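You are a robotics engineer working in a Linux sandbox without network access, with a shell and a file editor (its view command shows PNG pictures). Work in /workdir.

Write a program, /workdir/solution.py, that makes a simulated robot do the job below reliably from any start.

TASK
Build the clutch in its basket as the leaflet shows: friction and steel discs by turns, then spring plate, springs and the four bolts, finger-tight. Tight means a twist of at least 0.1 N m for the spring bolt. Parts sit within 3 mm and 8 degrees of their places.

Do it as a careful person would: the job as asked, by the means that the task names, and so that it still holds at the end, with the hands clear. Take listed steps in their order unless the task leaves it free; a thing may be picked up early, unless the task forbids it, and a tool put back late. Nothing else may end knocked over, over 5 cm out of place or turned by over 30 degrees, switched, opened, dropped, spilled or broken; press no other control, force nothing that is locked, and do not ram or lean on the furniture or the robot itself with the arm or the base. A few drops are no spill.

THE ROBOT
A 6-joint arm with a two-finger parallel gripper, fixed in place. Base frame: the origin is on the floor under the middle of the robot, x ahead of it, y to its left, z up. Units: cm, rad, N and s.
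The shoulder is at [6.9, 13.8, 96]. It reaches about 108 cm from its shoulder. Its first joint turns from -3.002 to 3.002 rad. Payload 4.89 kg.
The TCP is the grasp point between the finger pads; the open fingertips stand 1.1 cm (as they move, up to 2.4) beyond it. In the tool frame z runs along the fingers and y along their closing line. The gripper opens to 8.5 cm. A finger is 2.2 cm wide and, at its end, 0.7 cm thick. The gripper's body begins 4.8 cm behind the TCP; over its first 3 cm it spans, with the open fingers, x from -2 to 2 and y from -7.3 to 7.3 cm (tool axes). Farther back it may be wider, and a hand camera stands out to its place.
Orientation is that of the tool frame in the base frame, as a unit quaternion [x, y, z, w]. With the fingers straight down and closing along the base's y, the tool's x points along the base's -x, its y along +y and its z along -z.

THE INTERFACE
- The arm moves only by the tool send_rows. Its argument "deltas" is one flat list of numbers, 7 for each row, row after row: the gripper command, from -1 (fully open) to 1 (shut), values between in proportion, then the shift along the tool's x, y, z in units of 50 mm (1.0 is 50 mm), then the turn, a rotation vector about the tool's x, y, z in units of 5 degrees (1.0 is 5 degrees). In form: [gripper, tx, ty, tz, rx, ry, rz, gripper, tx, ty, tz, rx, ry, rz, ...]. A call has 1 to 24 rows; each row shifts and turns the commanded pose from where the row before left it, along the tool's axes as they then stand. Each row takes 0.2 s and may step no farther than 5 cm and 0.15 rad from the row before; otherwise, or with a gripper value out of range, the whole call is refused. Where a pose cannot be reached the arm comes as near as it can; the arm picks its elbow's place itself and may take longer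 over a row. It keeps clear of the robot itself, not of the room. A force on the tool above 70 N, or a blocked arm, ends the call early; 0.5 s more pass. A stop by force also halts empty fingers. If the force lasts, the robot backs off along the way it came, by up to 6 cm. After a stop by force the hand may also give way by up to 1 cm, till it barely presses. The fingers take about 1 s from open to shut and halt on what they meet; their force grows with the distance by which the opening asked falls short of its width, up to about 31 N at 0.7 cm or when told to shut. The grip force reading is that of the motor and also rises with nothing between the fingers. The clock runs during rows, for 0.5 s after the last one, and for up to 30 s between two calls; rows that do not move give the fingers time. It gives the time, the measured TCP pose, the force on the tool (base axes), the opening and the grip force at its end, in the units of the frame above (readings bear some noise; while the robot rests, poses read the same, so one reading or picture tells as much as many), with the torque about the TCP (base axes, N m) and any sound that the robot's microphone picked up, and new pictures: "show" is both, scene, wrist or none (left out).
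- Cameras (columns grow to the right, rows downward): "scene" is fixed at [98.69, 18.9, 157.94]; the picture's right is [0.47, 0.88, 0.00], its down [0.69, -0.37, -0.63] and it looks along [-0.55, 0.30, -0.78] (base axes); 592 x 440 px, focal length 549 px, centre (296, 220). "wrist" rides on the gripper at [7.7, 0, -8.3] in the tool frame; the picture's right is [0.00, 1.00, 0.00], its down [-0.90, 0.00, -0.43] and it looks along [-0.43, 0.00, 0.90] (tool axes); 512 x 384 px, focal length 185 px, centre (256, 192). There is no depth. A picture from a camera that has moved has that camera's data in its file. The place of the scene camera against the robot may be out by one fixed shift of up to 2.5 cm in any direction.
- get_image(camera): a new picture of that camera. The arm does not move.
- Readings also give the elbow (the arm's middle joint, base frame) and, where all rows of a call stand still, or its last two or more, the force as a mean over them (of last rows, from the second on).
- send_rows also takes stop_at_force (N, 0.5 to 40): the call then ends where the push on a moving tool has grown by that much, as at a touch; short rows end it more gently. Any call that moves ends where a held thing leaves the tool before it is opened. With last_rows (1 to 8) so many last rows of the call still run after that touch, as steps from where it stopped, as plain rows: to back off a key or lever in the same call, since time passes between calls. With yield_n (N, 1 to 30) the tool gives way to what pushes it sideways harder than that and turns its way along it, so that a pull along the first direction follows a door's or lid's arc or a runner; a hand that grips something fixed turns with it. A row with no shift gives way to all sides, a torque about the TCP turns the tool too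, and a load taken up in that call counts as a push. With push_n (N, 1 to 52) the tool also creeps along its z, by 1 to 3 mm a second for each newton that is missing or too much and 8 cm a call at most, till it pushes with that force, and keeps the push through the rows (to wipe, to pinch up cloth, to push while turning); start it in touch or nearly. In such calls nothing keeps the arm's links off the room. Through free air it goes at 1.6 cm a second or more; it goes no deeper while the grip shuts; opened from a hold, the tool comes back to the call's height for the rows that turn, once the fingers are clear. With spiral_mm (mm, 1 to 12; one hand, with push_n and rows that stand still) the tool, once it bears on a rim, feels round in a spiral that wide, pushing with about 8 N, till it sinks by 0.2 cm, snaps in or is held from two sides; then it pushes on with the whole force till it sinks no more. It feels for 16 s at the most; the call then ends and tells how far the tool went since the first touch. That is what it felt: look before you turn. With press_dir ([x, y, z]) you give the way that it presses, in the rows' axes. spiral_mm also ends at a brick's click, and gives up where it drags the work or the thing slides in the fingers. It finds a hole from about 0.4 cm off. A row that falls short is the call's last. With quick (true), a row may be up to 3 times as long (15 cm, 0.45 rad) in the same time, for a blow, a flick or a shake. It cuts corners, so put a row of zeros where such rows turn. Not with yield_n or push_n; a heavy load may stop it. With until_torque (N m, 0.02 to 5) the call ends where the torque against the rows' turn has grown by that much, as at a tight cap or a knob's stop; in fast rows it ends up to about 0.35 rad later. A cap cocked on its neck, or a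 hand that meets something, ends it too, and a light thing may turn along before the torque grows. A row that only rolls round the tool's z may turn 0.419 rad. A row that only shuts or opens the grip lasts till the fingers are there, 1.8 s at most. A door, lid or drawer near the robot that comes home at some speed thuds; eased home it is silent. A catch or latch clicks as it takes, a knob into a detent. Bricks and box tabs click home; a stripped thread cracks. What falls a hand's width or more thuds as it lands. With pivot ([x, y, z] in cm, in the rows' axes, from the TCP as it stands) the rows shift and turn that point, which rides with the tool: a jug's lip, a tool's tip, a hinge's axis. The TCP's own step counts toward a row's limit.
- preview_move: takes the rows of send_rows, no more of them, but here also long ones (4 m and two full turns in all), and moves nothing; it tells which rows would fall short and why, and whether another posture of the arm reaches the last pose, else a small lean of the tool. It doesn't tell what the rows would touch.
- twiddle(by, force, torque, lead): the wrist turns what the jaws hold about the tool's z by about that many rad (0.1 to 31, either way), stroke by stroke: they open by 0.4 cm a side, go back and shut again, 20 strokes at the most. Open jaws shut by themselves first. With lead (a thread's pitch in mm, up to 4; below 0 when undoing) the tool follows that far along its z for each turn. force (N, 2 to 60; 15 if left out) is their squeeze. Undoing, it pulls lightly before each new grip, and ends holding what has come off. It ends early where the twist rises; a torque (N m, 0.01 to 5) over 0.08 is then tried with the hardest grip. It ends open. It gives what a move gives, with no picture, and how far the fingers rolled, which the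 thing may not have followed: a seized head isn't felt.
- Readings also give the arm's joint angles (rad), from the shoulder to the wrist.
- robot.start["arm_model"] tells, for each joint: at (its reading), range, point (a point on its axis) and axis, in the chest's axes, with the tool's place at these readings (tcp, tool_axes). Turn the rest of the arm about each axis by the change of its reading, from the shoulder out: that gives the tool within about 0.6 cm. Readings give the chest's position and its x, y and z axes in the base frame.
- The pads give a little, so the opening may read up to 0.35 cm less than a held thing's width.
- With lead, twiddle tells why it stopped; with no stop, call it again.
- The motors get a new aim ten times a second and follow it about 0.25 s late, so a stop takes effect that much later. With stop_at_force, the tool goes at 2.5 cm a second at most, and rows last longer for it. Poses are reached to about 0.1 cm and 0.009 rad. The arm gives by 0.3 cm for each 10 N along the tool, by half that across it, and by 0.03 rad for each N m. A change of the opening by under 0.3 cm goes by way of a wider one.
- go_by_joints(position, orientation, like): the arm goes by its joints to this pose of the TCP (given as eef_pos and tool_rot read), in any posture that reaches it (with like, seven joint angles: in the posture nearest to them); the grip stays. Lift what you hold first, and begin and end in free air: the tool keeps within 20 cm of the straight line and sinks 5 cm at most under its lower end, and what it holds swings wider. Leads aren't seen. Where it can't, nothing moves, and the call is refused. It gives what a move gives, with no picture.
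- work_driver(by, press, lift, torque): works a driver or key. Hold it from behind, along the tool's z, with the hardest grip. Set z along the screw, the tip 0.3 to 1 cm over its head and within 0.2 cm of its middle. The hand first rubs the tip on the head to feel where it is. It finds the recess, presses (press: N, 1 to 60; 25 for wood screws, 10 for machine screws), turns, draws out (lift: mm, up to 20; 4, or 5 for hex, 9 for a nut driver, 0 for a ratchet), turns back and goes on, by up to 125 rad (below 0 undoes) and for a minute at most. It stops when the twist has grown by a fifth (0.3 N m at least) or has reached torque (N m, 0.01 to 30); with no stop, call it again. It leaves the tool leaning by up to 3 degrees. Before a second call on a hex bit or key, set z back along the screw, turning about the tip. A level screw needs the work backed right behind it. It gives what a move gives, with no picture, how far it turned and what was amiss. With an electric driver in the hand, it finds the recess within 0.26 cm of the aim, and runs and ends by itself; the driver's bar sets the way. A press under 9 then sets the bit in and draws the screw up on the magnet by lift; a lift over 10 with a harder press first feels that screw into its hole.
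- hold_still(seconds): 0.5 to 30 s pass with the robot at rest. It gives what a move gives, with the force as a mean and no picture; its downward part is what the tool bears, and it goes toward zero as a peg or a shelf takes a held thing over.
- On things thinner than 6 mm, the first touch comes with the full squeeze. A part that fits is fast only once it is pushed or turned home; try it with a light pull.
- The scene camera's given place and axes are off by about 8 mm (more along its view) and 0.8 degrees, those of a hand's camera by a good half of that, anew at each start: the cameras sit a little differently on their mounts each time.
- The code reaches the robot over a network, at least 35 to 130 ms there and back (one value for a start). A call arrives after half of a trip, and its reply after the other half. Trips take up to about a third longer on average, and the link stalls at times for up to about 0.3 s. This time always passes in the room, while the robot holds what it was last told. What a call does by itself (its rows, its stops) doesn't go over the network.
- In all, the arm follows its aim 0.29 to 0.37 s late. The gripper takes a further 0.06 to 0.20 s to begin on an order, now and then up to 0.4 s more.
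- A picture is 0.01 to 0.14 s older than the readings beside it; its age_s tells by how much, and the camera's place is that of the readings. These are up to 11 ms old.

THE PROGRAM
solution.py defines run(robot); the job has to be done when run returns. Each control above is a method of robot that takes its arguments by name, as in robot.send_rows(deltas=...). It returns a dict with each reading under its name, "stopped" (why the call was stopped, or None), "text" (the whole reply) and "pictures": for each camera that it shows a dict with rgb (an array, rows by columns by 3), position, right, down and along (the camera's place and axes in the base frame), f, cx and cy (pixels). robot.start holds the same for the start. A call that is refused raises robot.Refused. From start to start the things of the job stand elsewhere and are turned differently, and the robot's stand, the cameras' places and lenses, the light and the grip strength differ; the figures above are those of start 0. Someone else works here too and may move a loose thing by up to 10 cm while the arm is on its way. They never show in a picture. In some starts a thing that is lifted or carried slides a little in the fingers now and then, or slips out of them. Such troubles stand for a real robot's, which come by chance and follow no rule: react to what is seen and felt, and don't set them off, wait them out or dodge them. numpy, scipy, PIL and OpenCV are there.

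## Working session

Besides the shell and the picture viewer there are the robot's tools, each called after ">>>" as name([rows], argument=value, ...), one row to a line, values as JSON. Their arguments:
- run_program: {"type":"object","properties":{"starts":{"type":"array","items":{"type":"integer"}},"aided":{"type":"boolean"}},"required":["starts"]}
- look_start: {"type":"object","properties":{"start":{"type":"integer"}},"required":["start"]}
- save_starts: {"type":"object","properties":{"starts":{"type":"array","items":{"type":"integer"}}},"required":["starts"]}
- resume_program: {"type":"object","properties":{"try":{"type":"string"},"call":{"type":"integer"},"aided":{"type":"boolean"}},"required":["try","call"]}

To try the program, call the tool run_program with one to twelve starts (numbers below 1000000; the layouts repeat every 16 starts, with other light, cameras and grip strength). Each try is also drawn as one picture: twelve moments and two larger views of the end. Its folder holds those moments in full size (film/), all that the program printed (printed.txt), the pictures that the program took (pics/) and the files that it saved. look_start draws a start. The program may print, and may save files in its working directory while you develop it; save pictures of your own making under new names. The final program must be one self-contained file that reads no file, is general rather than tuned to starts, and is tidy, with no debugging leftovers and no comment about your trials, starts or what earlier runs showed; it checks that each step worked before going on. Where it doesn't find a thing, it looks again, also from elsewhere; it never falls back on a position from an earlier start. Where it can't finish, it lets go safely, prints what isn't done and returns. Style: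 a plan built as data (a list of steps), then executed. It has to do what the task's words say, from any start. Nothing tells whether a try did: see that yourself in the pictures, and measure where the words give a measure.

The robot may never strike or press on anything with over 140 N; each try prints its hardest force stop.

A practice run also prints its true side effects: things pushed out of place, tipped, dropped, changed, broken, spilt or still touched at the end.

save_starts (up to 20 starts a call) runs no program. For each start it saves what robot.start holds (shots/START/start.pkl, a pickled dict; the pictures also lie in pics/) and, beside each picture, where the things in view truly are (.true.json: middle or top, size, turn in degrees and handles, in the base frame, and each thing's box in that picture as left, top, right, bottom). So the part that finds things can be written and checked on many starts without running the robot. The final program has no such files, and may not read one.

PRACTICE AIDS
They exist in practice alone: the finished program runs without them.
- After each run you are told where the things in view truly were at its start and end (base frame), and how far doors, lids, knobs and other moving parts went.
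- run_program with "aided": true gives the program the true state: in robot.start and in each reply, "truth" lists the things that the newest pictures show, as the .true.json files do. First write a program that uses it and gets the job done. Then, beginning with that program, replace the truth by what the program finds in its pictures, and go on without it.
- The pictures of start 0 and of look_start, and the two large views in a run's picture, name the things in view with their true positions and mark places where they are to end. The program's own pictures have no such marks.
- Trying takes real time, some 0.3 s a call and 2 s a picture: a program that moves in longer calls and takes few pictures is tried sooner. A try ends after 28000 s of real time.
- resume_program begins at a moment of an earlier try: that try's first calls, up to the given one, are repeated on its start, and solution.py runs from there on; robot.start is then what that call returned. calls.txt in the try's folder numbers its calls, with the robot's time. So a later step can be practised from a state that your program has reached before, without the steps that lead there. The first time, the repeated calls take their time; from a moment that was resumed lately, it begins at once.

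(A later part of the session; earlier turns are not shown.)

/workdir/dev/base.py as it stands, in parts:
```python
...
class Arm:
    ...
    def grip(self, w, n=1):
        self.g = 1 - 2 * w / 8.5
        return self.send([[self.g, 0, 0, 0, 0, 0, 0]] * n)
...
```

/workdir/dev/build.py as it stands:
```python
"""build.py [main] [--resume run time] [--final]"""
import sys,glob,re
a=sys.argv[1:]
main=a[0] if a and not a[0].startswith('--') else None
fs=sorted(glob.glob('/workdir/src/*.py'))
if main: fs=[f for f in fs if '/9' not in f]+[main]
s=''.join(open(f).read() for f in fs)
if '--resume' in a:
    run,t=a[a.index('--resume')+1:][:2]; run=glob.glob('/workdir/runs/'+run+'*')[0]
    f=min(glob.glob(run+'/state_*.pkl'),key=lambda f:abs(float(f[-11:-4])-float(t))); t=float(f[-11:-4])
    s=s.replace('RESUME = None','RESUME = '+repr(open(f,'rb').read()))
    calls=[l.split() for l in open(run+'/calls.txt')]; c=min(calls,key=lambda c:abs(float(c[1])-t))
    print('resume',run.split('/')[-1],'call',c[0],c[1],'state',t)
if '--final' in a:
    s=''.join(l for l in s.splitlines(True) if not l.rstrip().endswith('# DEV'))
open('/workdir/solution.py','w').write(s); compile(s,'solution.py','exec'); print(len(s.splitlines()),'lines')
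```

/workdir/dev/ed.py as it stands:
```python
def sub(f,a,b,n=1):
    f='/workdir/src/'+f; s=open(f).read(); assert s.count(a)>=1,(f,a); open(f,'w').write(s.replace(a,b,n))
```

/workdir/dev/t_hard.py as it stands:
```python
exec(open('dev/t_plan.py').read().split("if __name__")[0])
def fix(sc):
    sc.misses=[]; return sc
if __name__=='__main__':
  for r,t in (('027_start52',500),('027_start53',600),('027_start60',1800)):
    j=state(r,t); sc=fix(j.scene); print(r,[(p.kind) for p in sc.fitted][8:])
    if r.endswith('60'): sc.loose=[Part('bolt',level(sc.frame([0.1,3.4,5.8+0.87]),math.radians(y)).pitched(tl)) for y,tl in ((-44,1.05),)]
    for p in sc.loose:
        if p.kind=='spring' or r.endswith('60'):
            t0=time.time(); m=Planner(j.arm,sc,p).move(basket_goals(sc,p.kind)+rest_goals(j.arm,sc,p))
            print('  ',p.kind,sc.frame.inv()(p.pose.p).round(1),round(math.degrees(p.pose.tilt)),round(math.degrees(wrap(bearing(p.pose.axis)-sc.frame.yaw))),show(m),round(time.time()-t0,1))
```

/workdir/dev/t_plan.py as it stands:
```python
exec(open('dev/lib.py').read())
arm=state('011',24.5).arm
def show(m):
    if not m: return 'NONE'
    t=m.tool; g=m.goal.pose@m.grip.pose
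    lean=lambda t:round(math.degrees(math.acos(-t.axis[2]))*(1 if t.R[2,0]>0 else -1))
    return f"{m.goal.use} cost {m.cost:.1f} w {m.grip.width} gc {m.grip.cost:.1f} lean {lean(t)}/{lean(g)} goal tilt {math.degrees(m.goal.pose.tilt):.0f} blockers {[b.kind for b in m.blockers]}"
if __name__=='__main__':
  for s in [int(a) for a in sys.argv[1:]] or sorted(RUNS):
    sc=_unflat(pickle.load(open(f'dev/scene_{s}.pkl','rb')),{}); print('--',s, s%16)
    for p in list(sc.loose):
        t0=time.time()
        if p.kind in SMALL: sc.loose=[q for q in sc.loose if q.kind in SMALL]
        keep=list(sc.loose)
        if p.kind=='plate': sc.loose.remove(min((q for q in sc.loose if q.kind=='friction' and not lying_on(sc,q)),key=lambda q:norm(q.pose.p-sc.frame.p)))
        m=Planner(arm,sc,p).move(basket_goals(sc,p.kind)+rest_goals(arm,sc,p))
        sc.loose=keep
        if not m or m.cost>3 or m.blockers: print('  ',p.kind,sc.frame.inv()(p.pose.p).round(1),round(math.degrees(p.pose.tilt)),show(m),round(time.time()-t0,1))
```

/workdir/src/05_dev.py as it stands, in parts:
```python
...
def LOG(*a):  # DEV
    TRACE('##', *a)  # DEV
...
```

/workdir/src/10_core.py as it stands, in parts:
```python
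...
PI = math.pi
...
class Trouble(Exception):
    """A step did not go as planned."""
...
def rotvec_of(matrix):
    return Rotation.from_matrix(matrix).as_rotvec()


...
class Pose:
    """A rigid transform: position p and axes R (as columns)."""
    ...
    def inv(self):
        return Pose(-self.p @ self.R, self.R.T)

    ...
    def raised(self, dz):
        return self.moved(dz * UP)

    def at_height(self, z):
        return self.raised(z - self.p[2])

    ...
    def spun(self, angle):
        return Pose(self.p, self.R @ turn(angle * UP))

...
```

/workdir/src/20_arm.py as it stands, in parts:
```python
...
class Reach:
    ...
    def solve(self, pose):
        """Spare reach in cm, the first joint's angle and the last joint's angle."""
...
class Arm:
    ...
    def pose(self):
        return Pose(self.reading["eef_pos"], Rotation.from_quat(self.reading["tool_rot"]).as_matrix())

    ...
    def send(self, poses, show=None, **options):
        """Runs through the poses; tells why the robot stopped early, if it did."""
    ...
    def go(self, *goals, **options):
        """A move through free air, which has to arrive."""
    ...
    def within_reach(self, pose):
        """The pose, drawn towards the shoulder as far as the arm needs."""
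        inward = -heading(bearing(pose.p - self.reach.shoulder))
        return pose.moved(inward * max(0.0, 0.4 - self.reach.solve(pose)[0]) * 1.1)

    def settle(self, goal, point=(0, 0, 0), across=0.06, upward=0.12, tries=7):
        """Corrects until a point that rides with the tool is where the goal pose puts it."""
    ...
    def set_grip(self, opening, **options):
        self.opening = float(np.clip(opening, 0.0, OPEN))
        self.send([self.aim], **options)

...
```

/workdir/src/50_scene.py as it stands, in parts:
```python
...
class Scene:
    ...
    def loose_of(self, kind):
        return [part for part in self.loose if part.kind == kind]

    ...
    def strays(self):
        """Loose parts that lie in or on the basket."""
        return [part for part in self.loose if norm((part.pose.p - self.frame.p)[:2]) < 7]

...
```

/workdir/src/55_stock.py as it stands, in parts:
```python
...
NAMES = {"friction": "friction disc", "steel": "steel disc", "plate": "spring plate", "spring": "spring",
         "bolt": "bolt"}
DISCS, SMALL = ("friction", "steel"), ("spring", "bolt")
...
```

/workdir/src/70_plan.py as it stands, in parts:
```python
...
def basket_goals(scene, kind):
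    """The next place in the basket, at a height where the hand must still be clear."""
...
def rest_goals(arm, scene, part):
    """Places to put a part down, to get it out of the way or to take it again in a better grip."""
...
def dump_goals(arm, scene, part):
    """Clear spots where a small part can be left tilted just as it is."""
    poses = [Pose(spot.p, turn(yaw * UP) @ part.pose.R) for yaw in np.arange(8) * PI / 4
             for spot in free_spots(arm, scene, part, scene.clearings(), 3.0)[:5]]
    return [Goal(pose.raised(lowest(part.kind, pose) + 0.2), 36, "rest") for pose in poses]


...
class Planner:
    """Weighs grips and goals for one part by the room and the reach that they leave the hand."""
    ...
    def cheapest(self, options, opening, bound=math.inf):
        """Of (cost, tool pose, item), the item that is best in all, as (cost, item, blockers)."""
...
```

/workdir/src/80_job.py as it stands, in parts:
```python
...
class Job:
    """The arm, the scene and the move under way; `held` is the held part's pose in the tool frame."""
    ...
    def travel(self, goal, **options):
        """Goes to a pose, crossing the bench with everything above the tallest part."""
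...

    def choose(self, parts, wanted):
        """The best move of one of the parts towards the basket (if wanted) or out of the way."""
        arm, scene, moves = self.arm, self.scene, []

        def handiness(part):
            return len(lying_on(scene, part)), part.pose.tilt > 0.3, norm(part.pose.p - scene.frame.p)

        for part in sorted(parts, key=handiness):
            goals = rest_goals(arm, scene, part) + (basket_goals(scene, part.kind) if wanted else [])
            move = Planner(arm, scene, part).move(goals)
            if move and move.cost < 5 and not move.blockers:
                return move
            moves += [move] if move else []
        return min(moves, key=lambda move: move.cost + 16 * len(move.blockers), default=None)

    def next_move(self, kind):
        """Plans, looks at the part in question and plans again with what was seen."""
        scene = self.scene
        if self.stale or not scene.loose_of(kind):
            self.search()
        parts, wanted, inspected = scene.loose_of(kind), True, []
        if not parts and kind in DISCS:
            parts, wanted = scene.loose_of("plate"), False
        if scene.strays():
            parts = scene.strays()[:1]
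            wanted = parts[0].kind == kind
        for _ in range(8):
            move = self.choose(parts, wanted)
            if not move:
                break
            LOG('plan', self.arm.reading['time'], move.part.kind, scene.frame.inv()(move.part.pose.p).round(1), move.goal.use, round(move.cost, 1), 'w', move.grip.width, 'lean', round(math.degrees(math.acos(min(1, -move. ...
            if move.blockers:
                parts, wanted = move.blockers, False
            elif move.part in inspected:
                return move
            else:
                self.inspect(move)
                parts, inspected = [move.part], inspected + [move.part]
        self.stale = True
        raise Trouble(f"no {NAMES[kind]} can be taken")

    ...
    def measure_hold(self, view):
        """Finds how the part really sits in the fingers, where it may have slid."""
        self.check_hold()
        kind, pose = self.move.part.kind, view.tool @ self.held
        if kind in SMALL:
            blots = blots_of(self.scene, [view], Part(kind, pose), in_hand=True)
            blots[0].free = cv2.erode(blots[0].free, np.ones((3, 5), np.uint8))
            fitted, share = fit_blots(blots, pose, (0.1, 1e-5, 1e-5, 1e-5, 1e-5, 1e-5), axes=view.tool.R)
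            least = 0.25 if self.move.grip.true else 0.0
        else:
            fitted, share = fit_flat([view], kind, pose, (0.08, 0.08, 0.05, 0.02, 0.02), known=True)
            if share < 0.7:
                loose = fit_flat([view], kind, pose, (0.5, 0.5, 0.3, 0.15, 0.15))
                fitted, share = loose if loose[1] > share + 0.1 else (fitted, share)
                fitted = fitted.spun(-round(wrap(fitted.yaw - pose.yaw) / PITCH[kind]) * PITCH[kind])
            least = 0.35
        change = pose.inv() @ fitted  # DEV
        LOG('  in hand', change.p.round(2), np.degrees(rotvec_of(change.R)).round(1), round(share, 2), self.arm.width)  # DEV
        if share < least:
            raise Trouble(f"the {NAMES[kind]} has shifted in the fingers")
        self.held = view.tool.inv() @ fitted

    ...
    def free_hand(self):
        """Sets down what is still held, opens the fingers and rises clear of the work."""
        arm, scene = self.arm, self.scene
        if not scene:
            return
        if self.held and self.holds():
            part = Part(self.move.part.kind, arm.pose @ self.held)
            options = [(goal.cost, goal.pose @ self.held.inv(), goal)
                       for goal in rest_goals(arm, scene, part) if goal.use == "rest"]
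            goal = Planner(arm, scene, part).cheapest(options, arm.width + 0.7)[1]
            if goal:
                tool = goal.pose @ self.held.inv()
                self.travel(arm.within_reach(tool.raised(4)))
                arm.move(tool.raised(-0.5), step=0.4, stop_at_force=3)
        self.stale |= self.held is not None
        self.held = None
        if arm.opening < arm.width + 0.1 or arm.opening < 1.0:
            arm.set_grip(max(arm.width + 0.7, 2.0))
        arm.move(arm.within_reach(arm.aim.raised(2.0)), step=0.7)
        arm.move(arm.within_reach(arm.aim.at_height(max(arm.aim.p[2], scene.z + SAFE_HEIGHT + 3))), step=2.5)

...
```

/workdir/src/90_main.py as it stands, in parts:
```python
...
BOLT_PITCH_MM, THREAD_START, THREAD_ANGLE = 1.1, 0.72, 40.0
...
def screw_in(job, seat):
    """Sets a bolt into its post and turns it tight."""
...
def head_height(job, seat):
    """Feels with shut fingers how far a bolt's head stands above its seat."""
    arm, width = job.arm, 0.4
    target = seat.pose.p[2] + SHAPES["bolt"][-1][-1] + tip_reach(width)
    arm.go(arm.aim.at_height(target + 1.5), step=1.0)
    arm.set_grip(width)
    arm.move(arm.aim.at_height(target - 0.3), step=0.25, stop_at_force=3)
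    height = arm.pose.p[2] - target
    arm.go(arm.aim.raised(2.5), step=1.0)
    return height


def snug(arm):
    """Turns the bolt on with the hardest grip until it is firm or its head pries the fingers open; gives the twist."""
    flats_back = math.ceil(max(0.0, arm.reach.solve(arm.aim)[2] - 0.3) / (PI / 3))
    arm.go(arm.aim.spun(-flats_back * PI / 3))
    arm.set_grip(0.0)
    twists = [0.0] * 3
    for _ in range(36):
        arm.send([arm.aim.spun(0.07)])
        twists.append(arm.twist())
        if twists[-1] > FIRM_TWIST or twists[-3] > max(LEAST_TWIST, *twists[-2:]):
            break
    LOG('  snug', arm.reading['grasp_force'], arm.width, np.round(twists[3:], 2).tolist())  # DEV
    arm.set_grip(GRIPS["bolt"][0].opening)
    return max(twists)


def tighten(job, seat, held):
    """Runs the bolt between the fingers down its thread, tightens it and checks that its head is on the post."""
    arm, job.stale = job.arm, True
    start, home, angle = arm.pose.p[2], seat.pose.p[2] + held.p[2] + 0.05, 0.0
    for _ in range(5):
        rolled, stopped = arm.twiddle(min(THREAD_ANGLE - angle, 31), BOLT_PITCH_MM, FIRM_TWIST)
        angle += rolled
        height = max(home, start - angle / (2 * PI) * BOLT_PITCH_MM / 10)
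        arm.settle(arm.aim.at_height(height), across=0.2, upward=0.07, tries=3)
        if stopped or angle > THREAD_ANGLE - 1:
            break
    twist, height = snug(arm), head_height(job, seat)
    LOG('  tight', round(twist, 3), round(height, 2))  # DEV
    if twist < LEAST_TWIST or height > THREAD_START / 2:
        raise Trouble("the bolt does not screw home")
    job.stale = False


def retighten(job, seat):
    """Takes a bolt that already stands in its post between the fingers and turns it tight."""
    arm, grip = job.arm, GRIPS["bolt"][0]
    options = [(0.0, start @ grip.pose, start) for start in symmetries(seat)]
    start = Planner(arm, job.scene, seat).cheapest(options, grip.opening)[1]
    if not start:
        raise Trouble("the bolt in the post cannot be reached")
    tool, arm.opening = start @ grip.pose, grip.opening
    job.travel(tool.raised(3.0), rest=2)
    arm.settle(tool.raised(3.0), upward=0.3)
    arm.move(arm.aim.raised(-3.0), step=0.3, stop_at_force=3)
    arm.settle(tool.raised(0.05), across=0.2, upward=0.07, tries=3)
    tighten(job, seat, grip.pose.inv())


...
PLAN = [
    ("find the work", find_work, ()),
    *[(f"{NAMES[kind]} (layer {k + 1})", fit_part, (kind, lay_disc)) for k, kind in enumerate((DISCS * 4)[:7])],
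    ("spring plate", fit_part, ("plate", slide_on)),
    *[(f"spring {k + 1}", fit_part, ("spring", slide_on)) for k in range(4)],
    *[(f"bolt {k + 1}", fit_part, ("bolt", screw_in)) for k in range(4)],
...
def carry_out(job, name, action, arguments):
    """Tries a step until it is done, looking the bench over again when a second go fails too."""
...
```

```bash
cd /workdir && grep -n "SHAPES = " -A8 src/*.py | head -20; cat > /tmp/e1.py <<'EOF'
exec(open('dev/ed.py').read())
sub('80_job.py', '''    def choose(self, parts, wanted):
        """The best move of one of the parts towards the basket (if wanted) or out of the way."""''',
'''    def choose(self, parts, kind):
        """The best move of one of the parts: towards the basket if it is of this kind, else out of the way."""''')
sub('80_job.py', '''(basket_goals(scene, part.kind) if wanted else [])''', '''(basket_goals(scene, kind) if part.kind == kind else [])''')
sub('80_job.py', '''        parts, wanted, inspected = scene.loose_of(kind), True, []
        if not parts and kind in DISCS:
            parts, wanted = scene.loose_of("plate"), False
        if scene.strays():
            parts = scene.strays()[:1]
            wanted = parts[0].kind == kind
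        for _ in range(8):
            move = self.choose(parts, wanted)
''', '''        parts = scene.strays()[:1] or scene.loose_of(kind) or scene.loose_of("plate") * (kind in DISCS)
        inspected, wedged = [], []
        for _ in range(10):
            move = self.choose(parts, kind)
''')
sub('80_job.py', '''            if move.blockers:
                parts, wanted = move.blockers, False
            elif''', '''            blockers = [part for part in move.blockers if part not in wedged]
            if blockers:
                # Small parts that are in each other's way are nudged apart by the fingers.
                parts, wedged = blockers, wedged + [move.part] * (move.part.kind in SMALL)
            elif''')
sub('80_job.py', '''            least = 0.25 if self.move.grip.true else 0.0
''', '''            fitted = fitted if share > 0.25 else pose
''')
sub('80_job.py', '''            least = 0.35
''', '''            if share < 0.35:
                raise Trouble(f"the {NAMES[kind]} has shifted in the fingers")
''')
sub('80_job.py', '''        if share < least:
            raise Trouble(f"the {NAMES[kind]} has shifted in the fingers")
''', '')
sub('80_job.py', '''            options = [(goal.cost, goal.pose @ self.held.inv(), goal)
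                       for goal in rest_goals(arm, scene, part) if goal.use == "rest"]
            goal = Planner(arm, scene, part).cheapest(options, arm.width + 0.7)[1]
            if goal:
                tool = goal.pose @ self.held.inv()
                self.travel(arm.within_reach(tool.raised(4)))
                arm.move(tool.raised(-0.5), step=0.4, stop_at_force=3)
''', '''            goals = rest_goals(arm, scene, part) + (dump_goals(arm, scene, part) if part.kind in SMALL else [])
            tools = [(goal.cost, goal.pose @ self.held.inv()) for goal in goals if goal.use == "rest"]
            planner = Planner(arm, scene, part)
            tool = planner.cheapest([(cost, t, t) for cost, t in tools], arm.width + 0.7)[1] or self.move.tool
            self.travel(arm.within_reach(tool.raised(4)))
            arm.move(tool.raised(-0.5), step=0.4, stop_at_force=3)
''')
sub('90_main.py', '''    arm.go(arm.aim.at_height(target + 1.5), step=1.0)
''', '''    arm.go(arm.aim.at_height(target + 1.8), step=1.0)
''')
sub('90_main.py', '''    for _ in range(36):
        arm.send''', '''    while len(twists) < 39 and arm.width > 1.0:
        arm.send''')
sub('90_main.py', '''        angle += rolled
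''', '''        if arm.width < 1.0:
            raise Trouble("the fingers have lost the bolt's head")
        angle += rolled
''')
sub('90_main.py', '''    arm.move(arm.aim.raised(-3.0), step=0.3, stop_at_force=3)
    arm.settle(tool.raised(0.05), across=0.2, upward=0.07, tries=3)
    tighten(job, seat, grip.pose.inv())
''', '''    height = head_height(job, seat)
    LOG('  stands', round(height, 2))  # DEV
    if not -0.4 < height < THREAD_START + 0.3:
        screw_in(job, seat)
        return
    arm.set_grip(grip.opening)
    arm.move(arm.aim.at_height(tool.p[2] + height), step=0.3, stop_at_force=3)
    arm.settle(tool.raised(max(height, 0.05)), across=0.2, upward=0.07, tries=3)
    tighten(job, seat, grip.pose.inv())
''')
EOF
python3 /tmp/e1.py; sed -i 's/math.acos(-t.axis\[2\])/math.acos(min(1,-t.axis[2]))/' dev/t_plan.py; python3 dev/build.py; time python3 dev/t_hard.py
```

```text
src/40_small.py:6:SHAPES = {
src/40_small.py-7-    "friction": [(DISC_BORE, 5.6, -0.3, 0.0)],
src/40_small.py-8-    "steel": [(TOOTH_RADIUS, DISC_RADIUS, -0.2, 0.0)],
src/40_small.py-9-    "plate": [(0.0, DISC_RADIUS, -0.5, 0.0), (0.0, 1.1, 0.0, 1.6)],
src/40_small.py-10-    "spring": [(0.0, 0.825, -1.25, 1.25)],
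src/40_small.py-11-    "bolt": [(0.0, 0.25, -1.2, 0.0), (0.0, 0.95, 0.0, 0.2), (0.0, 0.67, 0.2, 1.1)],
src/40_small.py-12-}
src/40_small.py-13-RIM = heading(np.arange(20) * PI / 10)
src/40_small.py-14-
2075 lines
027_start52 ['spring', 'spring']
   spring [-4.9 -8.9  0.8] 90 -89 rest cost 38.2 w 1.65 gc 0.8 lean -20/59 goal tilt 11 blockers ['spring'] 10.4
   spring [-7.4 -9.7  0.8] 90 90 rest cost 37.5 w 1.65 gc 1.3 lean -35/44 goal tilt 11 blockers ['spring'] 11.7
027_start53 ['spring', 'spring', 'spring']
   spring [-8.7 -5.6  0.8] 90 -70 rest cost 43.7 w 2.9112821974522287 gc 7.3 lean 0/0 goal tilt 90 blockers [] 10.1
027_start60 ['spring', 'spring', 'spring', 'spring', 'bolt', 'bolt', 'bolt']
   bolt [0.1 3.4 6.7] 60 -44 rest cost 43.3 w 1.9813348757532223 gc 7.0 lean 0/0 goal tilt 60 blockers [] 11.7
real	0m45.431s
user	0m44.195s
sys	0m0.268s
```

>>> run_program(starts=[52,53,60])

```text
start 52: the program ran to its end; ended at 1974 s after 634 calls; force stops 0; side effects: none; picture: runs/028_start52/film.png
truly, at the start (base frame, cm): friction disc middle [23.7, 56.1, 75.5], turned 3.0 degrees; toothed steel disc middle [61.4, 56.8, 75.5], turned 6.0 degrees; friction disc middle [9.3, 55.2, 75.5], turned 25.0 degrees; toothed steel disc middle [75.8, 56.5, 75.5], turned 20.0 degrees; friction disc middle [22.9, 70.4, 75.5], turned 47.0 degrees; toothed steel disc middle [61.6, 71.2, 75.5], turned 34.0 degrees; friction disc middle [8.5, 69.6, 75.5], turned 69.0 degrees; spring plate middle [76.2, 78.3, 76.4], turned -156.0 degrees; clutch spring middle [35.5, 63.4, 74.8], turned 1.0 degrees; clutch spring middle [38.0, 64.2, 74.8], turned -180.0 degrees; clutch spring middle [48.6, 66.3, 77.2], turned -87.0 degrees; clutch spring middle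 [54.3, 65.4, 75.8], turned -49.0 degrees; spring bolt middle [35.8, 48.2, 75.1], turned -142.0 degrees; spring bolt middle [40.7, 54.2, 75.8], turned 1.0 degrees; spring bolt middle [45.3, 54.2, 75.8], turned 1.0 degrees; spring bolt middle [49.9, 54.3, 75.8], turned 1.0 degrees
truly, at the end (base frame, cm): friction disc middle [43.0, 73.1, 79.0], turned -60.0 degrees; friction disc middle [43.1, 73.0, 77.5], turned 120.0 degrees; spring plate middle [43.0, 73.0, 80.2], turned -90.0 degrees; clutch spring middle [41.2, 71.1, 80.9], turned -65.0 degrees; clutch spring middle [44.8, 71.1, 80.9], turned 168.0 degrees; clutch spring middle [44.9, 74.9, 80.9], turned -163.0 degrees; clutch spring middle [41.3, 74.8, 80.9], turned -10.0 degrees; spring bolt middle [44.8, 71.2, 82.2], turned -177.0 degrees; spring bolt middle [41.2, 74.8, 82.2], turned 2.0 degrees; spring bolt middle [44.8, 74.8, 82.2], turned 158.0 degrees; spring bolt middle [41.2, 71.2, 82.1], turned -47.0 degrees; bolt holder middle [42.9, 56.8, 75.4], turned 1.0 degrees; clutch leaflet middle [34.6, 97.2, 87.3], turned -1.0 degrees; disc board middle [68.7, 63.8, 74.7], turned -1.0 degrees; disc board middle [16.1, 62.8, 74.7], turned 3.0 degrees
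spring 3: the fingers met something above the spring
spring 3: the fingers met something above the spring
bolt 4: the bolt does not enter its post
bolt 4: the arm was stopped: stopped in row 4: the held thing left the tool; the commanded pose is now the measured one
The clutch is built.

start 53: the program ran to its end; ended at 2398 s after 698 calls; force stops 0; side effects: none; picture: runs/028_start53/film.png
truly, at the start (base frame, cm): friction disc middle [23.8, 58.9, 75.5], turned -1.0 degrees; toothed steel disc middle [62.6, 58.2, 75.5], turned 7.0 degrees; friction disc middle [9.4, 59.1, 75.5], turned 21.0 degrees; toothed steel disc middle [76.9, 57.9, 75.5], turned 20.0 degrees; friction disc middle [24.0, 73.3, 75.5], turned 43.0 degrees; toothed steel disc middle [62.8, 72.7, 75.5], turned 29.0 degrees; friction disc middle [9.6, 73.5, 75.5], turned 65.0 degrees; spring plate middle [64.3, 63.0, 76.6], turned 17.0 degrees; clutch spring middle [26.9, 58.5, 76.6], turned -130.0 degrees; clutch spring middle [40.6, 60.4, 77.1], turned 7.0 degrees; clutch spring middle [47.5, 63.8, 77.1], turned -38.0 degrees; clutch spring middle [51.5, 60.6, 77.1], turned -39.0 degrees; spring bolt middle [37.3, 48.5, 75.1], turned -146.0 degrees; spring bolt middle [41.6, 52.6, 75.8], turned -44.0 degrees; spring bolt middle [43.7, 47.3, 75.1], turned -23.0 degrees; spring bolt middle [51.8, 49.3, 75.0], turned 140.0 degrees
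truly, at the end (base frame, cm): friction disc middle [43.1, 73.0, 78.0], turned 0.0 degrees; friction disc middle [43.1, 73.0, 79.0], turned -60.0 degrees; spring plate middle [43.0, 73.0, 80.2], turned 0.0 degrees; clutch spring middle [41.2, 71.0, 80.9], turned -172.0 degrees; clutch spring middle [44.9, 74.7, 80.9], turned -31.0 degrees; clutch spring middle [44.9, 71.2, 80.9], turned -121.0 degrees; clutch spring middle [41.3, 74.8, 80.9], turned 11.0 degrees; spring bolt middle [44.9, 74.8, 82.2], turned 21.0 degrees; spring bolt middle [44.9, 71.1, 82.2], turned 149.0 degrees; spring bolt middle [41.2, 74.8, 82.2], turned -30.0 degrees; spring bolt middle [41.2, 71.1, 82.1], turned -80.0 degrees; clutch leaflet middle [29.8, 94.8, 87.3], turned 0.0 degrees; bolt holder middle [43.2, 58.3, 75.4], turned 7.0 degrees; disc board middle [69.8, 65.2, 74.7], turned -1.0 degrees; disc board middle [16.7, 66.2, 74.7], turned -1.0 degrees
spring 1: the spring is not held as it should be
spring 1: the spring is not where it was
spring 3: the arm was stopped: stopped in row 10: the held thing left the tool; the commanded pose is now the measured one
spring 4: the arm was stopped: stopped in row 11: the held thing left the tool; the commanded pose is now the measured one
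spring 4: the spring is not where it was
spring 4: the spring is not where it was
bolt 3: the bolt is not held as it should be
bolt 4: the arm was stopped: stopped in row 1: the held thing left the tool; the commanded pose is now the measured one
The clutch is built.

start 60: the program ran to its end; ended at 2352 s after 829 calls; force stops 0; side effects: none; picture: runs/028_start60/film.png
truly, at the start (base frame, cm): friction disc middle [23.8, 56.0, 75.5], turned 4.0 degrees; toothed steel disc middle [61.3, 57.8, 75.5], turned 7.0 degrees; friction disc middle [9.4, 55.0, 75.5], turned 26.0 degrees; toothed steel disc middle [75.7, 57.8, 75.5], turned 21.0 degrees; friction disc middle [22.9, 70.3, 75.5], turned 48.0 degrees; toothed steel disc middle [61.3, 72.2, 75.5], turned 35.0 degrees; friction disc middle [8.5, 69.4, 75.5], turned 70.0 degrees; spring plate middle [65.2, 75.8, 76.6], turned 62.0 degrees; clutch spring middle [29.6, 53.2, 75.8], turned -48.0 degrees; clutch spring middle [40.9, 62.9, 75.2], turned 85.0 degrees; clutch spring middle [45.3, 57.9, 77.1], turned 0.0 degrees; clutch spring middle [55.7, 54.8, 75.8], turned -156.0 degrees; spring bolt middle [43.8, 46.7, 75.1], turned 0.0 degrees; spring bolt middle [38.6, 48.5, 75.1], turned -83.0 degrees; spring bolt middle [49.3, 46.9, 75.1], turned -152.0 degrees; spring bolt middle [58.8, 47.6, 75.1], turned -87.0 degrees
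truly, at the end (base frame, cm): friction disc middle [43.0, 72.9, 79.0], turned 180.0 degrees; friction disc middle [43.1, 72.9, 78.5], turned -60.0 degrees; friction disc middle [43.1, 73.0, 78.0], turned 60.0 degrees; spring plate middle [43.0, 73.0, 80.2], turned 90.0 degrees; clutch spring middle [44.8, 71.1, 80.9], turned -7.0 degrees; clutch spring middle [44.8, 74.7, 80.9], turned 44.0 degrees; clutch spring middle [41.2, 74.7, 80.9], turned 43.0 degrees; clutch spring middle [41.2, 71.2, 80.9], turned 150.0 degrees; spring bolt middle [41.2, 71.2, 82.1], turned -48.0 degrees; spring bolt middle [44.8, 71.2, 82.2], turned -57.0 degrees; spring bolt middle [44.8, 74.8, 82.2], turned -150.0 degrees; spring bolt middle [41.2, 74.8, 82.2], turned -91.0 degrees; bolt holder middle [42.7, 55.3, 75.4], turned 1.0 degrees; disc board middle [68.5, 65.0, 74.7], turned 0.0 degrees; clutch leaflet middle [39.5, 97.8, 87.3], turned -2.0 degrees; disc board middle [16.2, 62.7, 74.7], turned 4.0 degrees
bolt 1: the bolt is not held as it should be
bolt 1: the bolt is not where it was
bolt 3: the bolt does not screw home
bolt 3: the bolt does not screw home
The clutch is built.
```

```bash
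cd /workdir && grep "^##" runs/028_start60/trace.txt | awk '/bolt/ || f {f=1; print}' | cut -c1-250 | grep -v "free\|refit" | tail -90
```

```text
##   took [ 0.14 -0.01 -0.01] 0.0
## trouble: the bolt is not held as it should be
## plan 667.2 bolt [ -4.5 -24.4   1.2] basket 0.0 w 1.33 lean 0 0 tilt 0 []
## trouble: the bolt is not where it was
##   looks 0.0 36
## search 711.7 {'friction': 0, 'steel': 0, 'plate': 0, 'spring': 0, 'bolt': 2}
## plan 711.7 bolt [  6.3 -26.1   1.2] basket 0.0 w 1.33 lean 0 0 tilt 0 []
## plan 738.6 bolt [  6.3 -26.    1.2] basket 0.0 w 1.33 lean 0 0 tilt 0 []
##   took [ 0.03  0.07 -0.01] 1.19
##   in hand [ 0.04  0.   -0.  ] [-0.  0.  0.] 0.43 1.19
##   lowered 0.48 [0.5, 0.4, 1.2]
##   press {} []
##   lowered 0.38 [2.6, 1.3, 4.1]
##   press {'spiral_mm': 3} ['the tool went since the first touch: [0.03, 0.01, -0.37]']
##   lowered -0.01 [1.6, 0.7, 1.0]
##   twiddle 826.8 [44.88, 74.94, 85.35] 19.024 7 None None
##   twiddle 888.6 [44.89, 74.86, 85.17] 15.708 6 None None
##   twiddle 927.0 [44.85, 74.8, 84.95] 4.573 4 it turns too hard, or the strokes slip, at about 0.17 N m None
##   snug 22.0 1.31 [-0.03, -0.07, -0.04, 0.06, 0.11, 0.15, 0.12, 0.12]
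##   tight 0.148 0.14
##   looks 1.0 36
## plan 974.5 bolt [ 15.7 -25.4   1.2] basket 0.0 w 1.33 lean 0 0 tilt 0 []
## plan 983.8 bolt [ 15.7 -25.4   1.2] basket 0.0 w 1.33 lean 0 0 tilt 0 []
##   took [-0.   -0.02 -0.08] 1.19
##   in hand [-0.07  0.   -0.  ] [0. 0. 0.] 0.34 1.19
##   lowered 0.5 [1.0, 0.5, -0.5]
##   press {} []
##   lowered 0.49 [-1.3, -0.2, 7.9]
##   press {'spiral_mm': 3} ['the tool went since the first touch: [0.25, -0.07, -0.5]']
##   lowered -0.01 [1.1, 0.4, 0.3]
##   twiddle 1075.3 [41.14, 74.81, 85.25] 19.024 7 None None
##   twiddle 1137.2 [41.14, 74.81, 85.12] 15.708 6 None None
##   twiddle 1167.6 [41.1, 74.88, 84.93] 5.271 3 None None
##   snug 22.4 1.4 [0.12, 0.1, 0.09]
##   tight 0.122 0.14
##   looks 1.0 36
## search 1223.6 {'friction': 0, 'steel': 0, 'plate': 0, 'spring': 0, 'bolt': 2}
## plan 1223.6 bolt [  0.8 -26.2   1.2] basket 0.0 w 1.33 lean 0 0 tilt 0 []
## plan 1241.7 bolt [  0.8 -26.2   1.2] basket 0.0 w 1.33 lean 0 0 tilt 0 []
##   took [-0.06  0.06  0.07] 1.38
##   in hand [ 0.03 -0.    0.  ] [ 0.  0. -0.] 0.38 1.38
##   lowered 0.41 [2.0, 0.2, 1.5]
##   press {} []
##   lowered 0.41 [2.4, 1.1, 4.9]
##   press {'spiral_mm': 3} ['the tool went since the first touch: [0.2, 0.04, -0.53]']
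##   lowered -0.14 [-0.4, 0.9, 1.3]
##   twiddle 1329.7 [41.17, 71.21, 85.29] 19.024 7 None None
##   twiddle 1391.9 [41.13, 71.25, 85.12] 15.708 6 None None
##   twiddle 1435.4 [41.14, 71.11, 85.0] 3.159 5 the twist at the wrist rose to the torque asked for None
##   snug 21.3 1.39 [0.09, 0.07, 0.07, 0.07, 0.07, 0.06, 0.06, 0.04, 0.05, 0.03, -0.02, -0.05, -0.05, 0.06, 0.08, 0.1, 0.09, 0.08, 0.08, 0.1, 0.06, 0.02, 0.05, 0.06, 0.04, 0.04, 0.0, -0.01, -0.06, 0.07, 0.11, 0.1, 0.08, 0.08, 0.09, 0.08]
##   tight 0.108 0.01
## trouble: the bolt does not screw home
##   looks 1.0 36
##   stands 0.01
##   twiddle 1671.6 [41.15, 71.19, 84.8] 15.9 7 None None
##   twiddle 1716.9 [41.19, 71.2, 84.95] 2.985 5 the twist at the wrist rose to the torque asked for None
##   snug 21.8 1.37 [0.07, 0.07, 0.06, 0.06, -0.01, 0.0, -0.03, 0.01, -0.03, 0.07, 0.1, 0.1, 0.09, 0.09, 0.09, 0.07, 0.07, 0.04, 0.01, 0.04, -0.01, 0.03, 0.01, -0.05, -0.01, 0.09, 0.1, 0.09, 0.11, 0.08, 0.07, 0.06, 0.07, 0.05, 0.06, 0.04]
##   tight 0.113 0.03
## trouble: the bolt does not screw home
##   looks 1.0 36
##   stands 0.01
##   twiddle 1902.8 [41.17, 71.18, 84.87] 3.683 6 the twist at the wrist rose to the torque asked for None
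##   snug 21.0 1.36 [0.07, 0.06, 0.05, 0.0, 0.01, 0.0, 0.01, 0.09, 0.11, 0.12, 0.08, 0.1]
##   tight 0.118 -0.03
## plan 1953.6 bolt [ -6.9 -26.3   1. ] rest 22.7 w 1.9 lean 50 6 tilt 54 []
## plan 1991.2 bolt [ -6.9 -26.3   1. ] rest 22.7 w 1.9 lean 50 6 tilt 54 []
##   took [ 0.04 -0.06  0.03] 1.88
##   in hand [-0.16 -0.   -0.27] [ 0. -0. -0.] 0.55 1.88
## plan 2041.5 bolt [-19.  -19.8   1.4] basket 7.7 w 1.33 lean 60 0 tilt 0 []
## plan 2051.3 bolt [-18.9 -19.7   1.4] hole 14.9 w 1.9 lean 0 60 tilt 0 []
##   took [-0.01  0.05  0.01] 1.82
##   in hand [-0.   -0.   -0.01] [ 0. -0. -0.] 0.33 1.82
##   lowered 0.39 [-0.4, -0.1, -0.3]
##   press {} []
##   lowered 0.18 [0.6, 1.0, 0.7]
## plan 2089.5 bolt [ -7.  -20.3   1.9] basket 0.1 w 1.33 lean 0 0 tilt 0 []
## plan 2099.1 bolt [ -7.  -20.3   1.9] basket 0.1 w 1.33 lean 0 0 tilt 0 []
##   took [-0.02 -0.06  0.06] 1.35
##   in hand [0. 0. 0.] [0. 0. 0.] 0.25 1.35
##   lowered 0.46 [-0.2, 1.0, 1.3]
##   press {} []
##   lowered 0.45 [-0.8, -1.0, 7.0]
##   press {'spiral_mm': 3} ['the tool went since the first touch: [0.2, 0.08, -0.61]']
##   lowered -0.14 [0.1, -0.6, 2.5]
##   twiddle 2190.4 [44.9, 71.19, 85.28] 19.024 7 None None
##   twiddle 2252.2 [44.87, 71.18, 85.01] 15.708 6 None None
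##   twiddle 2300.0 [44.74, 71.12, 84.97] 5.271 6 None None
##   snug 21.5 1.35 [0.07, 0.06, 0.06, 0.02, 0.0, -0.05, -0.04, -0.03, 0.1, 0.2, 0.15, 0.1]
##   tight 0.197 0.13
##   looks 1.0 36
```

```bash
cd /workdir && grep "^##" runs/028_start53/trace.txt | awk '/plan.*spring/ || f {f=1; print}' | cut -c1-200 | grep -v "free\|twiddle" | head -150
```

```text
## plan 364.2 spring [ 4.4 -9.1  3.1] basket 0.1 w 1.65 lean 0 0 tilt 0 []
##   refit spring [ 0.06 -0.05  0.01] tilt 0 0.0 share 0.69 0.62
## plan 371.6 spring [ 4.5 -9.2  3.2] basket 0.1 w 1.65 lean 0 0 tilt 0 []
##   took [-0.08 -0.05  0.02] 0.02
## trouble: the spring is not held as it should be
## plan 384.0 spring [ 4.5 -9.2  3.2] basket 0.1 w 1.65 lean 0 0 tilt 0 []
##   refit spring [ 0.    0.   -0.01] tilt 0 0.0 share 0.02 0.2
## trouble: the spring is not where it was
##   looks 0.0 36
## search 418.6 {'friction': 0, 'steel': 0, 'plate': 0, 'spring': 4, 'bolt': 4}
## plan 418.6 spring [ -2.4 -12.7   3.1] basket 0.1 w 1.65 lean 0 0 tilt 0 []
##   refit spring [-0.02  0.05  0.01] tilt 0 0.0 share 0.67 0.78
## plan 453.6 spring [ -2.4 -12.6   3.2] basket 0.1 w 1.65 lean 0 0 tilt 0 []
##   took [ 0.02 -0.07  0.01] 1.63
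##   in hand [-0.06 -0.   -0.  ] [ 0.  0. -0.] 0.42 1.63
##   lowered 0.01 [-0.5, 0.4, 3.9]
##   looks 1.0 36
## plan 473.7 spring [  8.6 -12.4   3.2] basket 0.2 w 1.65 lean 0 0 tilt 0 []
##   refit spring [-0.01  0.01  0.  ] tilt 0 0.0 share 0.74 0.74
## plan 483.0 spring [  8.6 -12.4   3.2] basket 0.2 w 1.65 lean 0 0 tilt 0 []
##   took [ 0.04 -0.01 -0.02] 1.7
##   in hand [0.12 0.   0.  ] [ 0.  0. -0.] 0.41 1.7
##   lowered 0.02 [-0.4, -0.9, 0.3]
##   looks 1.0 36
## plan 508.6 spring [  6.5 -15.9   3.1] basket 0.1 w 1.65 lean 0 0 tilt 0 []
##   refit spring [0.01 0.02 0.01] tilt 0 0.0 share 0.68 0.72
## plan 517.1 spring [  6.5 -15.9   3.1] basket 0.1 w 1.65 lean 0 0 tilt 0 []
##   took [-0.02 -0.05  0.09] 1.62
## trouble: the arm was stopped: stopped in row 10: the held thing left the tool; the commanded pose is now the measured one
##   looks 0.0 36
## search 560.4 {'friction': 0, 'steel': 0, 'plate': 0, 'spring': 2, 'bolt': 3}
## plan 560.4 spring [-16.2 -14.5   2.6] basket 0.1 w 1.65 lean 0 0 tilt 0 []
##   refit spring [0.04 0.02 0.01] tilt 0 0.0 share 0.66 0.7
## plan 593.3 spring [-16.1 -14.5   2.7] basket 0.1 w 1.65 lean 0 0 tilt 0 []
##   took [-0.05 -0.02 -0.04] 1.67
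##   in hand [-0.03  0.    0.  ] [0. 0. 0.] 0.83 1.67
##   lowered 2.34 [-0.1, -0.2, -0.3]
##   press {} []
##   lowered 1.33 [-0.1, -0.4, 0.4]
##   press {'spiral_mm': 3} ['the tool went since the first touch: [-0.11, -0.13, 0.0]']
##   lowered 0.01 [0.6, 1.5, 1.3]
##   looks 1.0 36
## plan 622.2 spring [  5.8 -16.7   2.8] rest 12.3 w 1.65 lean 15 55 tilt 0 []
##   refit spring [-0.01  0.08 -0.11] tilt 70 90.0 share 0.64 0.78
## plan 634.7 spring [  5.8 -16.7   2.7] rest 14.3 w 1.65 lean 45 34 tilt 11 []
##   took [ 0.03 -0.06  0.02] 1.66
##   in hand [ 0.12 -0.    0.13] [ 0. -0.  0.] 0.49 1.66
## plan 670.2 spring [ 19.6 -12.6   1.8] basket 0.1 w 1.65 lean 0 0 tilt 0 []
##   refit spring [-0.28  0.02  0.01] tilt 0 0.0 share 0.6 0.71
## plan 681.4 spring [ 19.4 -12.5   1.9] basket 0.1 w 1.65 lean 0 0 tilt 0 []
##   took [-0.05 -0.08  0.05] 1.68
## trouble: the arm was stopped: stopped in row 11: the held thing left the tool; the commanded pose is now the measured one
##   looks 0.0 36
## search 719.0 {'friction': 0, 'steel': 0, 'plate': 0, 'spring': 1, 'bolt': 4}
## plan 719.0 spring [ 9.6 -7.5  0.8] rest 34.8 w 1.65 lean 0 0 tilt 90 []
##   refit spring [-0.    0.04 -0.  ] tilt 90 90.0 share 0.78 0.84
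## plan 749.9 spring [ 9.6 -7.4  0.8] rest 35.9 w 1.65 lean 0 0 tilt 90 []
##   took [-0.14 -0.07 -0.23] 1.7
##   in hand [0. 0. 0.] [0. 0. 0.] 0.25 1.61
## plan 777.7 spring [ 19.5 -12.7   2.1] rest 12.3 w 1.65 lean 55 35 tilt 0 []
##   refit spring [ 0.13 -0.38 -0.65] tilt 90 90.0 share 0.36 0.54
## trouble: the spring is not where it was
##   looks 0.0 36
## search 835.1 {'friction': 0, 'steel': 0, 'plate': 0, 'spring': 1, 'bolt': 4}
## plan 835.1 spring [ 19.7 -12.9   1.4] rest 14.4 w 1.65 lean 45 34 tilt 11 []
##   refit spring [ 0.21 -0.09 -0.  ] tilt 90 90.0 share 0.35 0.56
## trouble: the spring is not where it was
##   looks 0.0 36
## search 912.9 {'friction': 0, 'steel': 0, 'plate': 0, 'spring': 1, 'bolt': 4}
## plan 912.9 spring [ 19.7 -12.9   1.3] basket 2.2 w 1.65 lean 32 0 tilt 0 []
##   refit spring [0.19 0.05 0.13] tilt 32 90.0 share 0.43 0.52
## plan 945.4 spring [ 19.9 -12.8   1.4] rest 14.5 w 1.65 lean 45 34 tilt 11 []
##   took [-0.03  0.03 -0.05] 1.68
##   in hand [0. 0. 0.] [0. 0. 0.] 0.07 1.58
## plan 983.1 spring [ 26.6 -17.9   1.8] basket 0.1 w 1.65 lean 0 0 tilt 0 []
##   refit spring [ 0.11 -0.22  0.01] tilt 0 0.0 share 0.63 0.75
## plan 991.8 spring [ 26.7 -18.1   1.9] basket 0.1 w 1.65 lean 0 0 tilt 0 []
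##   took [ 0.04 -0.05 -0.01] 1.63
##   in hand [ 0.17 -0.   -0.  ] [ 0. -0. -0.] 0.9 1.63
##   lowered -0.0 [0.2, 0.0, 0.6]
##   looks 1.0 36
## plan 1016.5 bolt [ -5.7 -24.4   1.2] basket 0.0 w 1.33 lean 0 0 tilt 0 []
##   refit bolt [-0.05 -0.01  0.01] tilt 0 0.0 share 0.87 1.03
## plan 1025.2 bolt [ -5.7 -24.4   1.2] basket 0.0 w 1.33 lean 0 0 tilt 0 []
##   took [ 0.06 -0.06 -0.02] 1.23
##   in hand [ 0.08  0.   -0.  ] [-0.  0.  0.] 0.39 1.23
##   lowered -0.02 [-2.2, 0.3, -3.1]
##   snug 31.3 1.29 [0.0, -0.02, 0.0, -0.02, 0.04, 0.03, -0.01, 0.02, 0.02, 0.02, 0.03, 0.07, 0.11, 0.1, 0.2, 0.25]
##   tight 0.252 0.04
##   looks 1.0 36
## plan 1249.3 bolt [  0.6 -25.6   1.2] basket 0.0 w 1.33 lean 0 0 tilt 0 []
##   refit bolt [-0.01 -0.02  0.  ] tilt 0 0.0 share 0.9 1.07
## plan 1258.7 bolt [  0.6 -25.6   1.2] basket 0.0 w 1.33 lean 0 0 tilt 0 []
##   took [ 0.09 -0.04  0.03] 1.21
##   in hand [0.11 0.   0.  ] [-0.  0.  0.] 0.48 1.21
##   lowered 0.47 [-0.6, 0.4, 0.5]
##   press {} []
##   lowered 0.46 [-0.5, -0.9, 5.7]
##   press {'spiral_mm': 3} ['the tool went since the first touch: [-0.19, -0.13, -0.47]']
##   lowered -0.02 [-0.6, 0.4, 1.2]
##   snug 31.6 1.35 [0.15, 0.13, 0.11]
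##   tight 0.15 0.03
##   looks 1.0 36
## plan 1474.0 bolt [ -0.2 -22.5   1. ] rest 22.4 w 1.9 lean 5 51 tilt 54 []
##   refit bolt [ 0.02 -0.04  0.01] tilt 110 110.0 share 0.73 0.92
## plan 1509.8 bolt [ -0.2 -22.5   1. ] rest 22.4 w 1.9 lean 5 51 tilt 54 []
##   took [ 0.01 -0.01  0.02] 1.86
##   in hand [-0.07  0.    0.26] [ 0.  0. -0.] 0.54 1.86
## plan 1546.5 bolt [-19.2 -12.    1.4] hole 16.5 w 1.9 lean 45 15 tilt 0 []
##   refit bolt [ 0.1   0.08 -0.01] tilt 60 60.2 share 0.72 1.08
## plan 1582.8 bolt [-19.1 -11.9   1.4] hole 16.5 w 1.9 lean 45 15 tilt 0 []
##   took [ 0.07  0.01 -0.04] 1.85
## trouble: the bolt is not held as it should be
##   looks 0.0 36
## search 1646.2 {'friction': 0, 'steel': 0, 'plate': 0, 'spring': 0, 'bolt': 2}
## plan 1646.2 bolt [  8.8 -23.6   1. ] rest 22.4 w 1.9 lean 5 51 tilt 54 []
##   refit bolt [-0.05 -0.03  0.  ] tilt 110 110.0 share 0.76 0.91
## plan 1684.8 bolt [  8.8 -23.6   1. ] rest 22.4 w 1.9 lean 5 51 tilt 54 []
##   took [ 0.05 -0.03  0.  ] 1.87
##   in hand [-0.01 -0.    0.05] [-0.  0. -0.] 0.32 1.87
## plan 1715.9 bolt [ 19.5 -17.6   1.4] hole 17.7 w 1.9 lean 13 60 tilt 0 []
##   refit bolt [ 0.14 -0.01 -0.01] tilt 60 60.2 share 0.68 0.93
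## plan 1749.9 bolt [ 19.6 -17.6   1.4] hole 18.7 w 1.9 lean 13 60 tilt 0 []
##   took [-0.03 -0.06 -0.01] 1.9
##   in hand [0. 0. 0.] [0. 0. 0.] 0.18 1.9
##   lowered 0.53 [0.7, -1.2, 1.0]
##   press {} []
##   lowered 0.55 [-0.4, 0.4, 3.7]
##   press {'spiral_mm': 3} ['the tool went since the first touch: [0.66, -0.21, 0.0]']
##   lowered 0.55 [-0.1, 0.3, 0.2]
##   press {} []
##   lowered 0.56 [-0.9, 1.2, 2.8]
##   press {'spiral_mm': 5} ['the tool went since the first touch: [0.56, -0.24, 0.01]']
##   lowered 0.54 [0.7, 0.0, 0.5]
##   press {} []
## plan 1789.8 bolt [  9.  -16.9   2.4] basket 0.0 w 1.33 lean 0 0 tilt 0 []
##   refit bolt [0.22 0.06 0.66] tilt 0 0.0 share 0.81 0.99
## plan 1801.0 bolt [  9.2 -16.9   3.1] basket 0.0 w 1.33 lean 0 0 tilt 0 []
##   took [-0.08 -0.01 -0.05] 1.2
##   in hand [ 0.03  0.   -0.  ] [-0. -0.  0.] 0.49 1.2
##   lowered -0.07 [-3.6, -1.6, -1.1]
##   snug 31.8 1.29 [0.02, 0.05, 0.02, 0.04, 0.02, 0.02, 0.05, 0.03, 0.07, 0.07, 0.06, 0.07, 0.04, 0.01, 0.05, 0.07, 0.05, 0.04, 0.07, 0.06, 0.07, 0.05, 0.11, 0.1, 0.14, 0.12, 0.12]
##   tight 0.143 -0.11
##   looks 1.0 36
## plan 2062.5 bolt [ -4.5 -18.9   2.9] rest 22.4 w 1.9 lean 5 51 tilt 54 []
##   refit bolt [ 0.05 -0.05  0.01] tilt 110 110.0 share 0.65 0.89
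## plan 2090.1 bolt [ -4.5 -18.9   2.9] rest 22.4 w 1.9 lean 5 51 tilt 54 []
##   took [-0.01  0.05 -0.05] 1.88
## trouble: the arm was stopped: stopped in row 1: the held thing left the tool; the commanded pose is now the measured one
##   looks 0.0 36
```

```bash
cd /workdir && tail -50 dev/main_tq.py; cat dev/build.py; grep -n "twist at the wrist\|turns too hard" runs/028_start60/calls.txt | head -3; ls runs/028_start60 | head -20
```

```text
def in_seat(job, seat):
    """Whether the part is seen, and a disc also felt, in its seat."""
    return looks_fitted(job, seat) and (seat.kind not in DISCS or press_stack(job, seat.pose.p[2]))


def fit_part(job, kind, insert):
    """Fits the next part of a kind, unless one that got away has already found the seat."""
    seat = next_seat(job.scene, kind)
    if job.stale and in_seat(job, seat):
        if kind == "bolt":
            retighten(job, seat)
    else:
        insert(job, seat)
        if not in_seat(job, seat):
            job.stale = True
            raise Trouble(f"the {NAMES[kind]} is not in its place")
    job.scene.fitted.append(seat)


# Each step: what it is called, its action and the action's arguments.
PLAN = [
    ("find the work", find_work, ()),
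    *[(f"{NAMES[kind]} (layer {k + 1})", fit_part, (kind, lay_disc)) for k, kind in enumerate((DISCS * 4)[:7])],
    ("spring plate", fit_part, ("plate", slide_on)),
    *[(f"spring {k + 1}", fit_part, ("spring", slide_on)) for k in range(4)],
    *[(f"bolt {k + 1}", fit_part, ("bolt", screw_in)) for k in range(4)],
]


def carry_out(job, name, action, arguments):
    """Tries a step until it is done, looking the bench over again when a second go fails too."""
    for attempt in range(7):
        try:
            if attempt:
                job.free_hand()
            action(job, *arguments)
            return True
        except Exception as trouble:
            print(f"{name}: {trouble}")
            TRACE('## trouble:', trouble)  # DEV
            if not isinstance(trouble, Trouble): import traceback; print(traceback.format_exc())  # DEV
            job.stale |= attempt > 0
    return False



def run(robot):
    job=Job(robot)
    for step in PLAN[:1]+PLAN[-4:-1]: carry_out(job,*step)
"""build.py [main] [--resume run time] [--final]"""
import sys,glob,re
a=sys.argv[1:]
main=a[0] if a and not a[0].startswith('--') else None
fs=sorted(glob.glob('/workdir/src/*.py'))
if main: fs=[f for f in fs if '/9' not in f]+[main]
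s=''.join(open(f).read() for f in fs)
if '--resume' in a:
    run,t=a[a.index('--resume')+1:][:2]; run=glob.glob('/workdir/runs/'+run+'*')[0]
    f=min(glob.glob(run+'/state_*.pkl'),key=lambda f:abs(float(f[-11:-4])-float(t))); t=float(f[-11:-4])
    s=s.replace('RESUME = None','RESUME = '+repr(open(f,'rb').read()))
    calls=[l.split() for l in open(run+'/calls.txt')]; c=min(calls,key=lambda c:abs(float(c[1])-t))
    print('resume',run.split('/')[-1],'call',c[0],c[1],'state',t)
if '--final' in a:
    s=''.join(l for l in s.splitlines(True) if not l.rstrip().endswith('# DEV'))
open('/workdir/solution.py','w').write(s); compile(s,'solution.py','exec'); print(len(s.splitlines()),'lines')
calls.txt
film
film.png
pics
printed.txt
solution.py
state_00026.6.pkl
state_00094.0.pkl
state_00132.2.pkl
state_00172.9.pkl
state_00208.8.pkl
state_00296.9.pkl
state_00337.4.pkl
state_00372.1.pkl
state_00405.9.pkl
state_00450.2.pkl
state_00484.9.pkl
state_00531.5.pkl
state_00561.3.pkl
state_00591.8.pkl
```

```bash
cd /workdir && python3 - <<'EOF'
s=open('src/90_main.py').read()
s=s[:s.index('def run(robot)')]
s+='''
def stroke(arm, by, step, limit):
    y0=arm.pose
    n=int(abs(by)/step)
    st=arm.send([arm.aim.spun(math.copysign(step,by)*(k+1)) for k in range(n)], until_torque=limit)
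    turned=rotvec_of(y0.R.T@arm.pose.R)[2]
    LOG('   stroke',by,step,limit,'turned',round(turned,2),'w',arm.width,'tq',arm.reading['wrist_torque'][2],(st or '')[:150])
    arm.aim=Pose(arm.aim.p,arm.aim.R) 
def back(arm):
    arm.set_grip(2.1)
    n=math.ceil(max(0.0, arm.reach.solve(arm.aim)[2] + 0.5) / (PI / 3))
    arm.go(arm.aim.spun(-n*PI/3))
old_snug=snug
def snug(arm):
    back(arm)
    for lim in (0.08,0.1,0.12):
        stroke(arm,1.2,0.05,lim)
        back(arm)
    for step in (0.05,0.14):
        for lim in (0.12,0.15,0.2,0.25,0.3):
            arm.set_grip(0.0)
            stroke(arm,1.2,step,lim)
            back(arm)
    t=old_snug(arm)
    arm.set_grip(0.0)
    out=[]
    for k in range(22):
        arm.send([arm.aim.spun(-0.05)])
        r=[arm.reading['wrist_torque'][2]]+[arm.robot.hold_still(seconds=0.5)['wrist_torque'][2] for _ in range(3)]
        out.append((round(float(np.mean(r)),2),arm.width))
    LOG('   undo',out)
    arm.set_grip(2.1)
    old_snug(arm)
    return t
def run(robot):
    job=Job(robot)
    for step in PLAN[:1]+PLAN[-4:-2]: carry_out(job,*step)
'''
open('dev/main_tq2.py','w').write(s)
EOF
python3 dev/build.py dev/main_tq2.py
```

```text
2105 lines
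```

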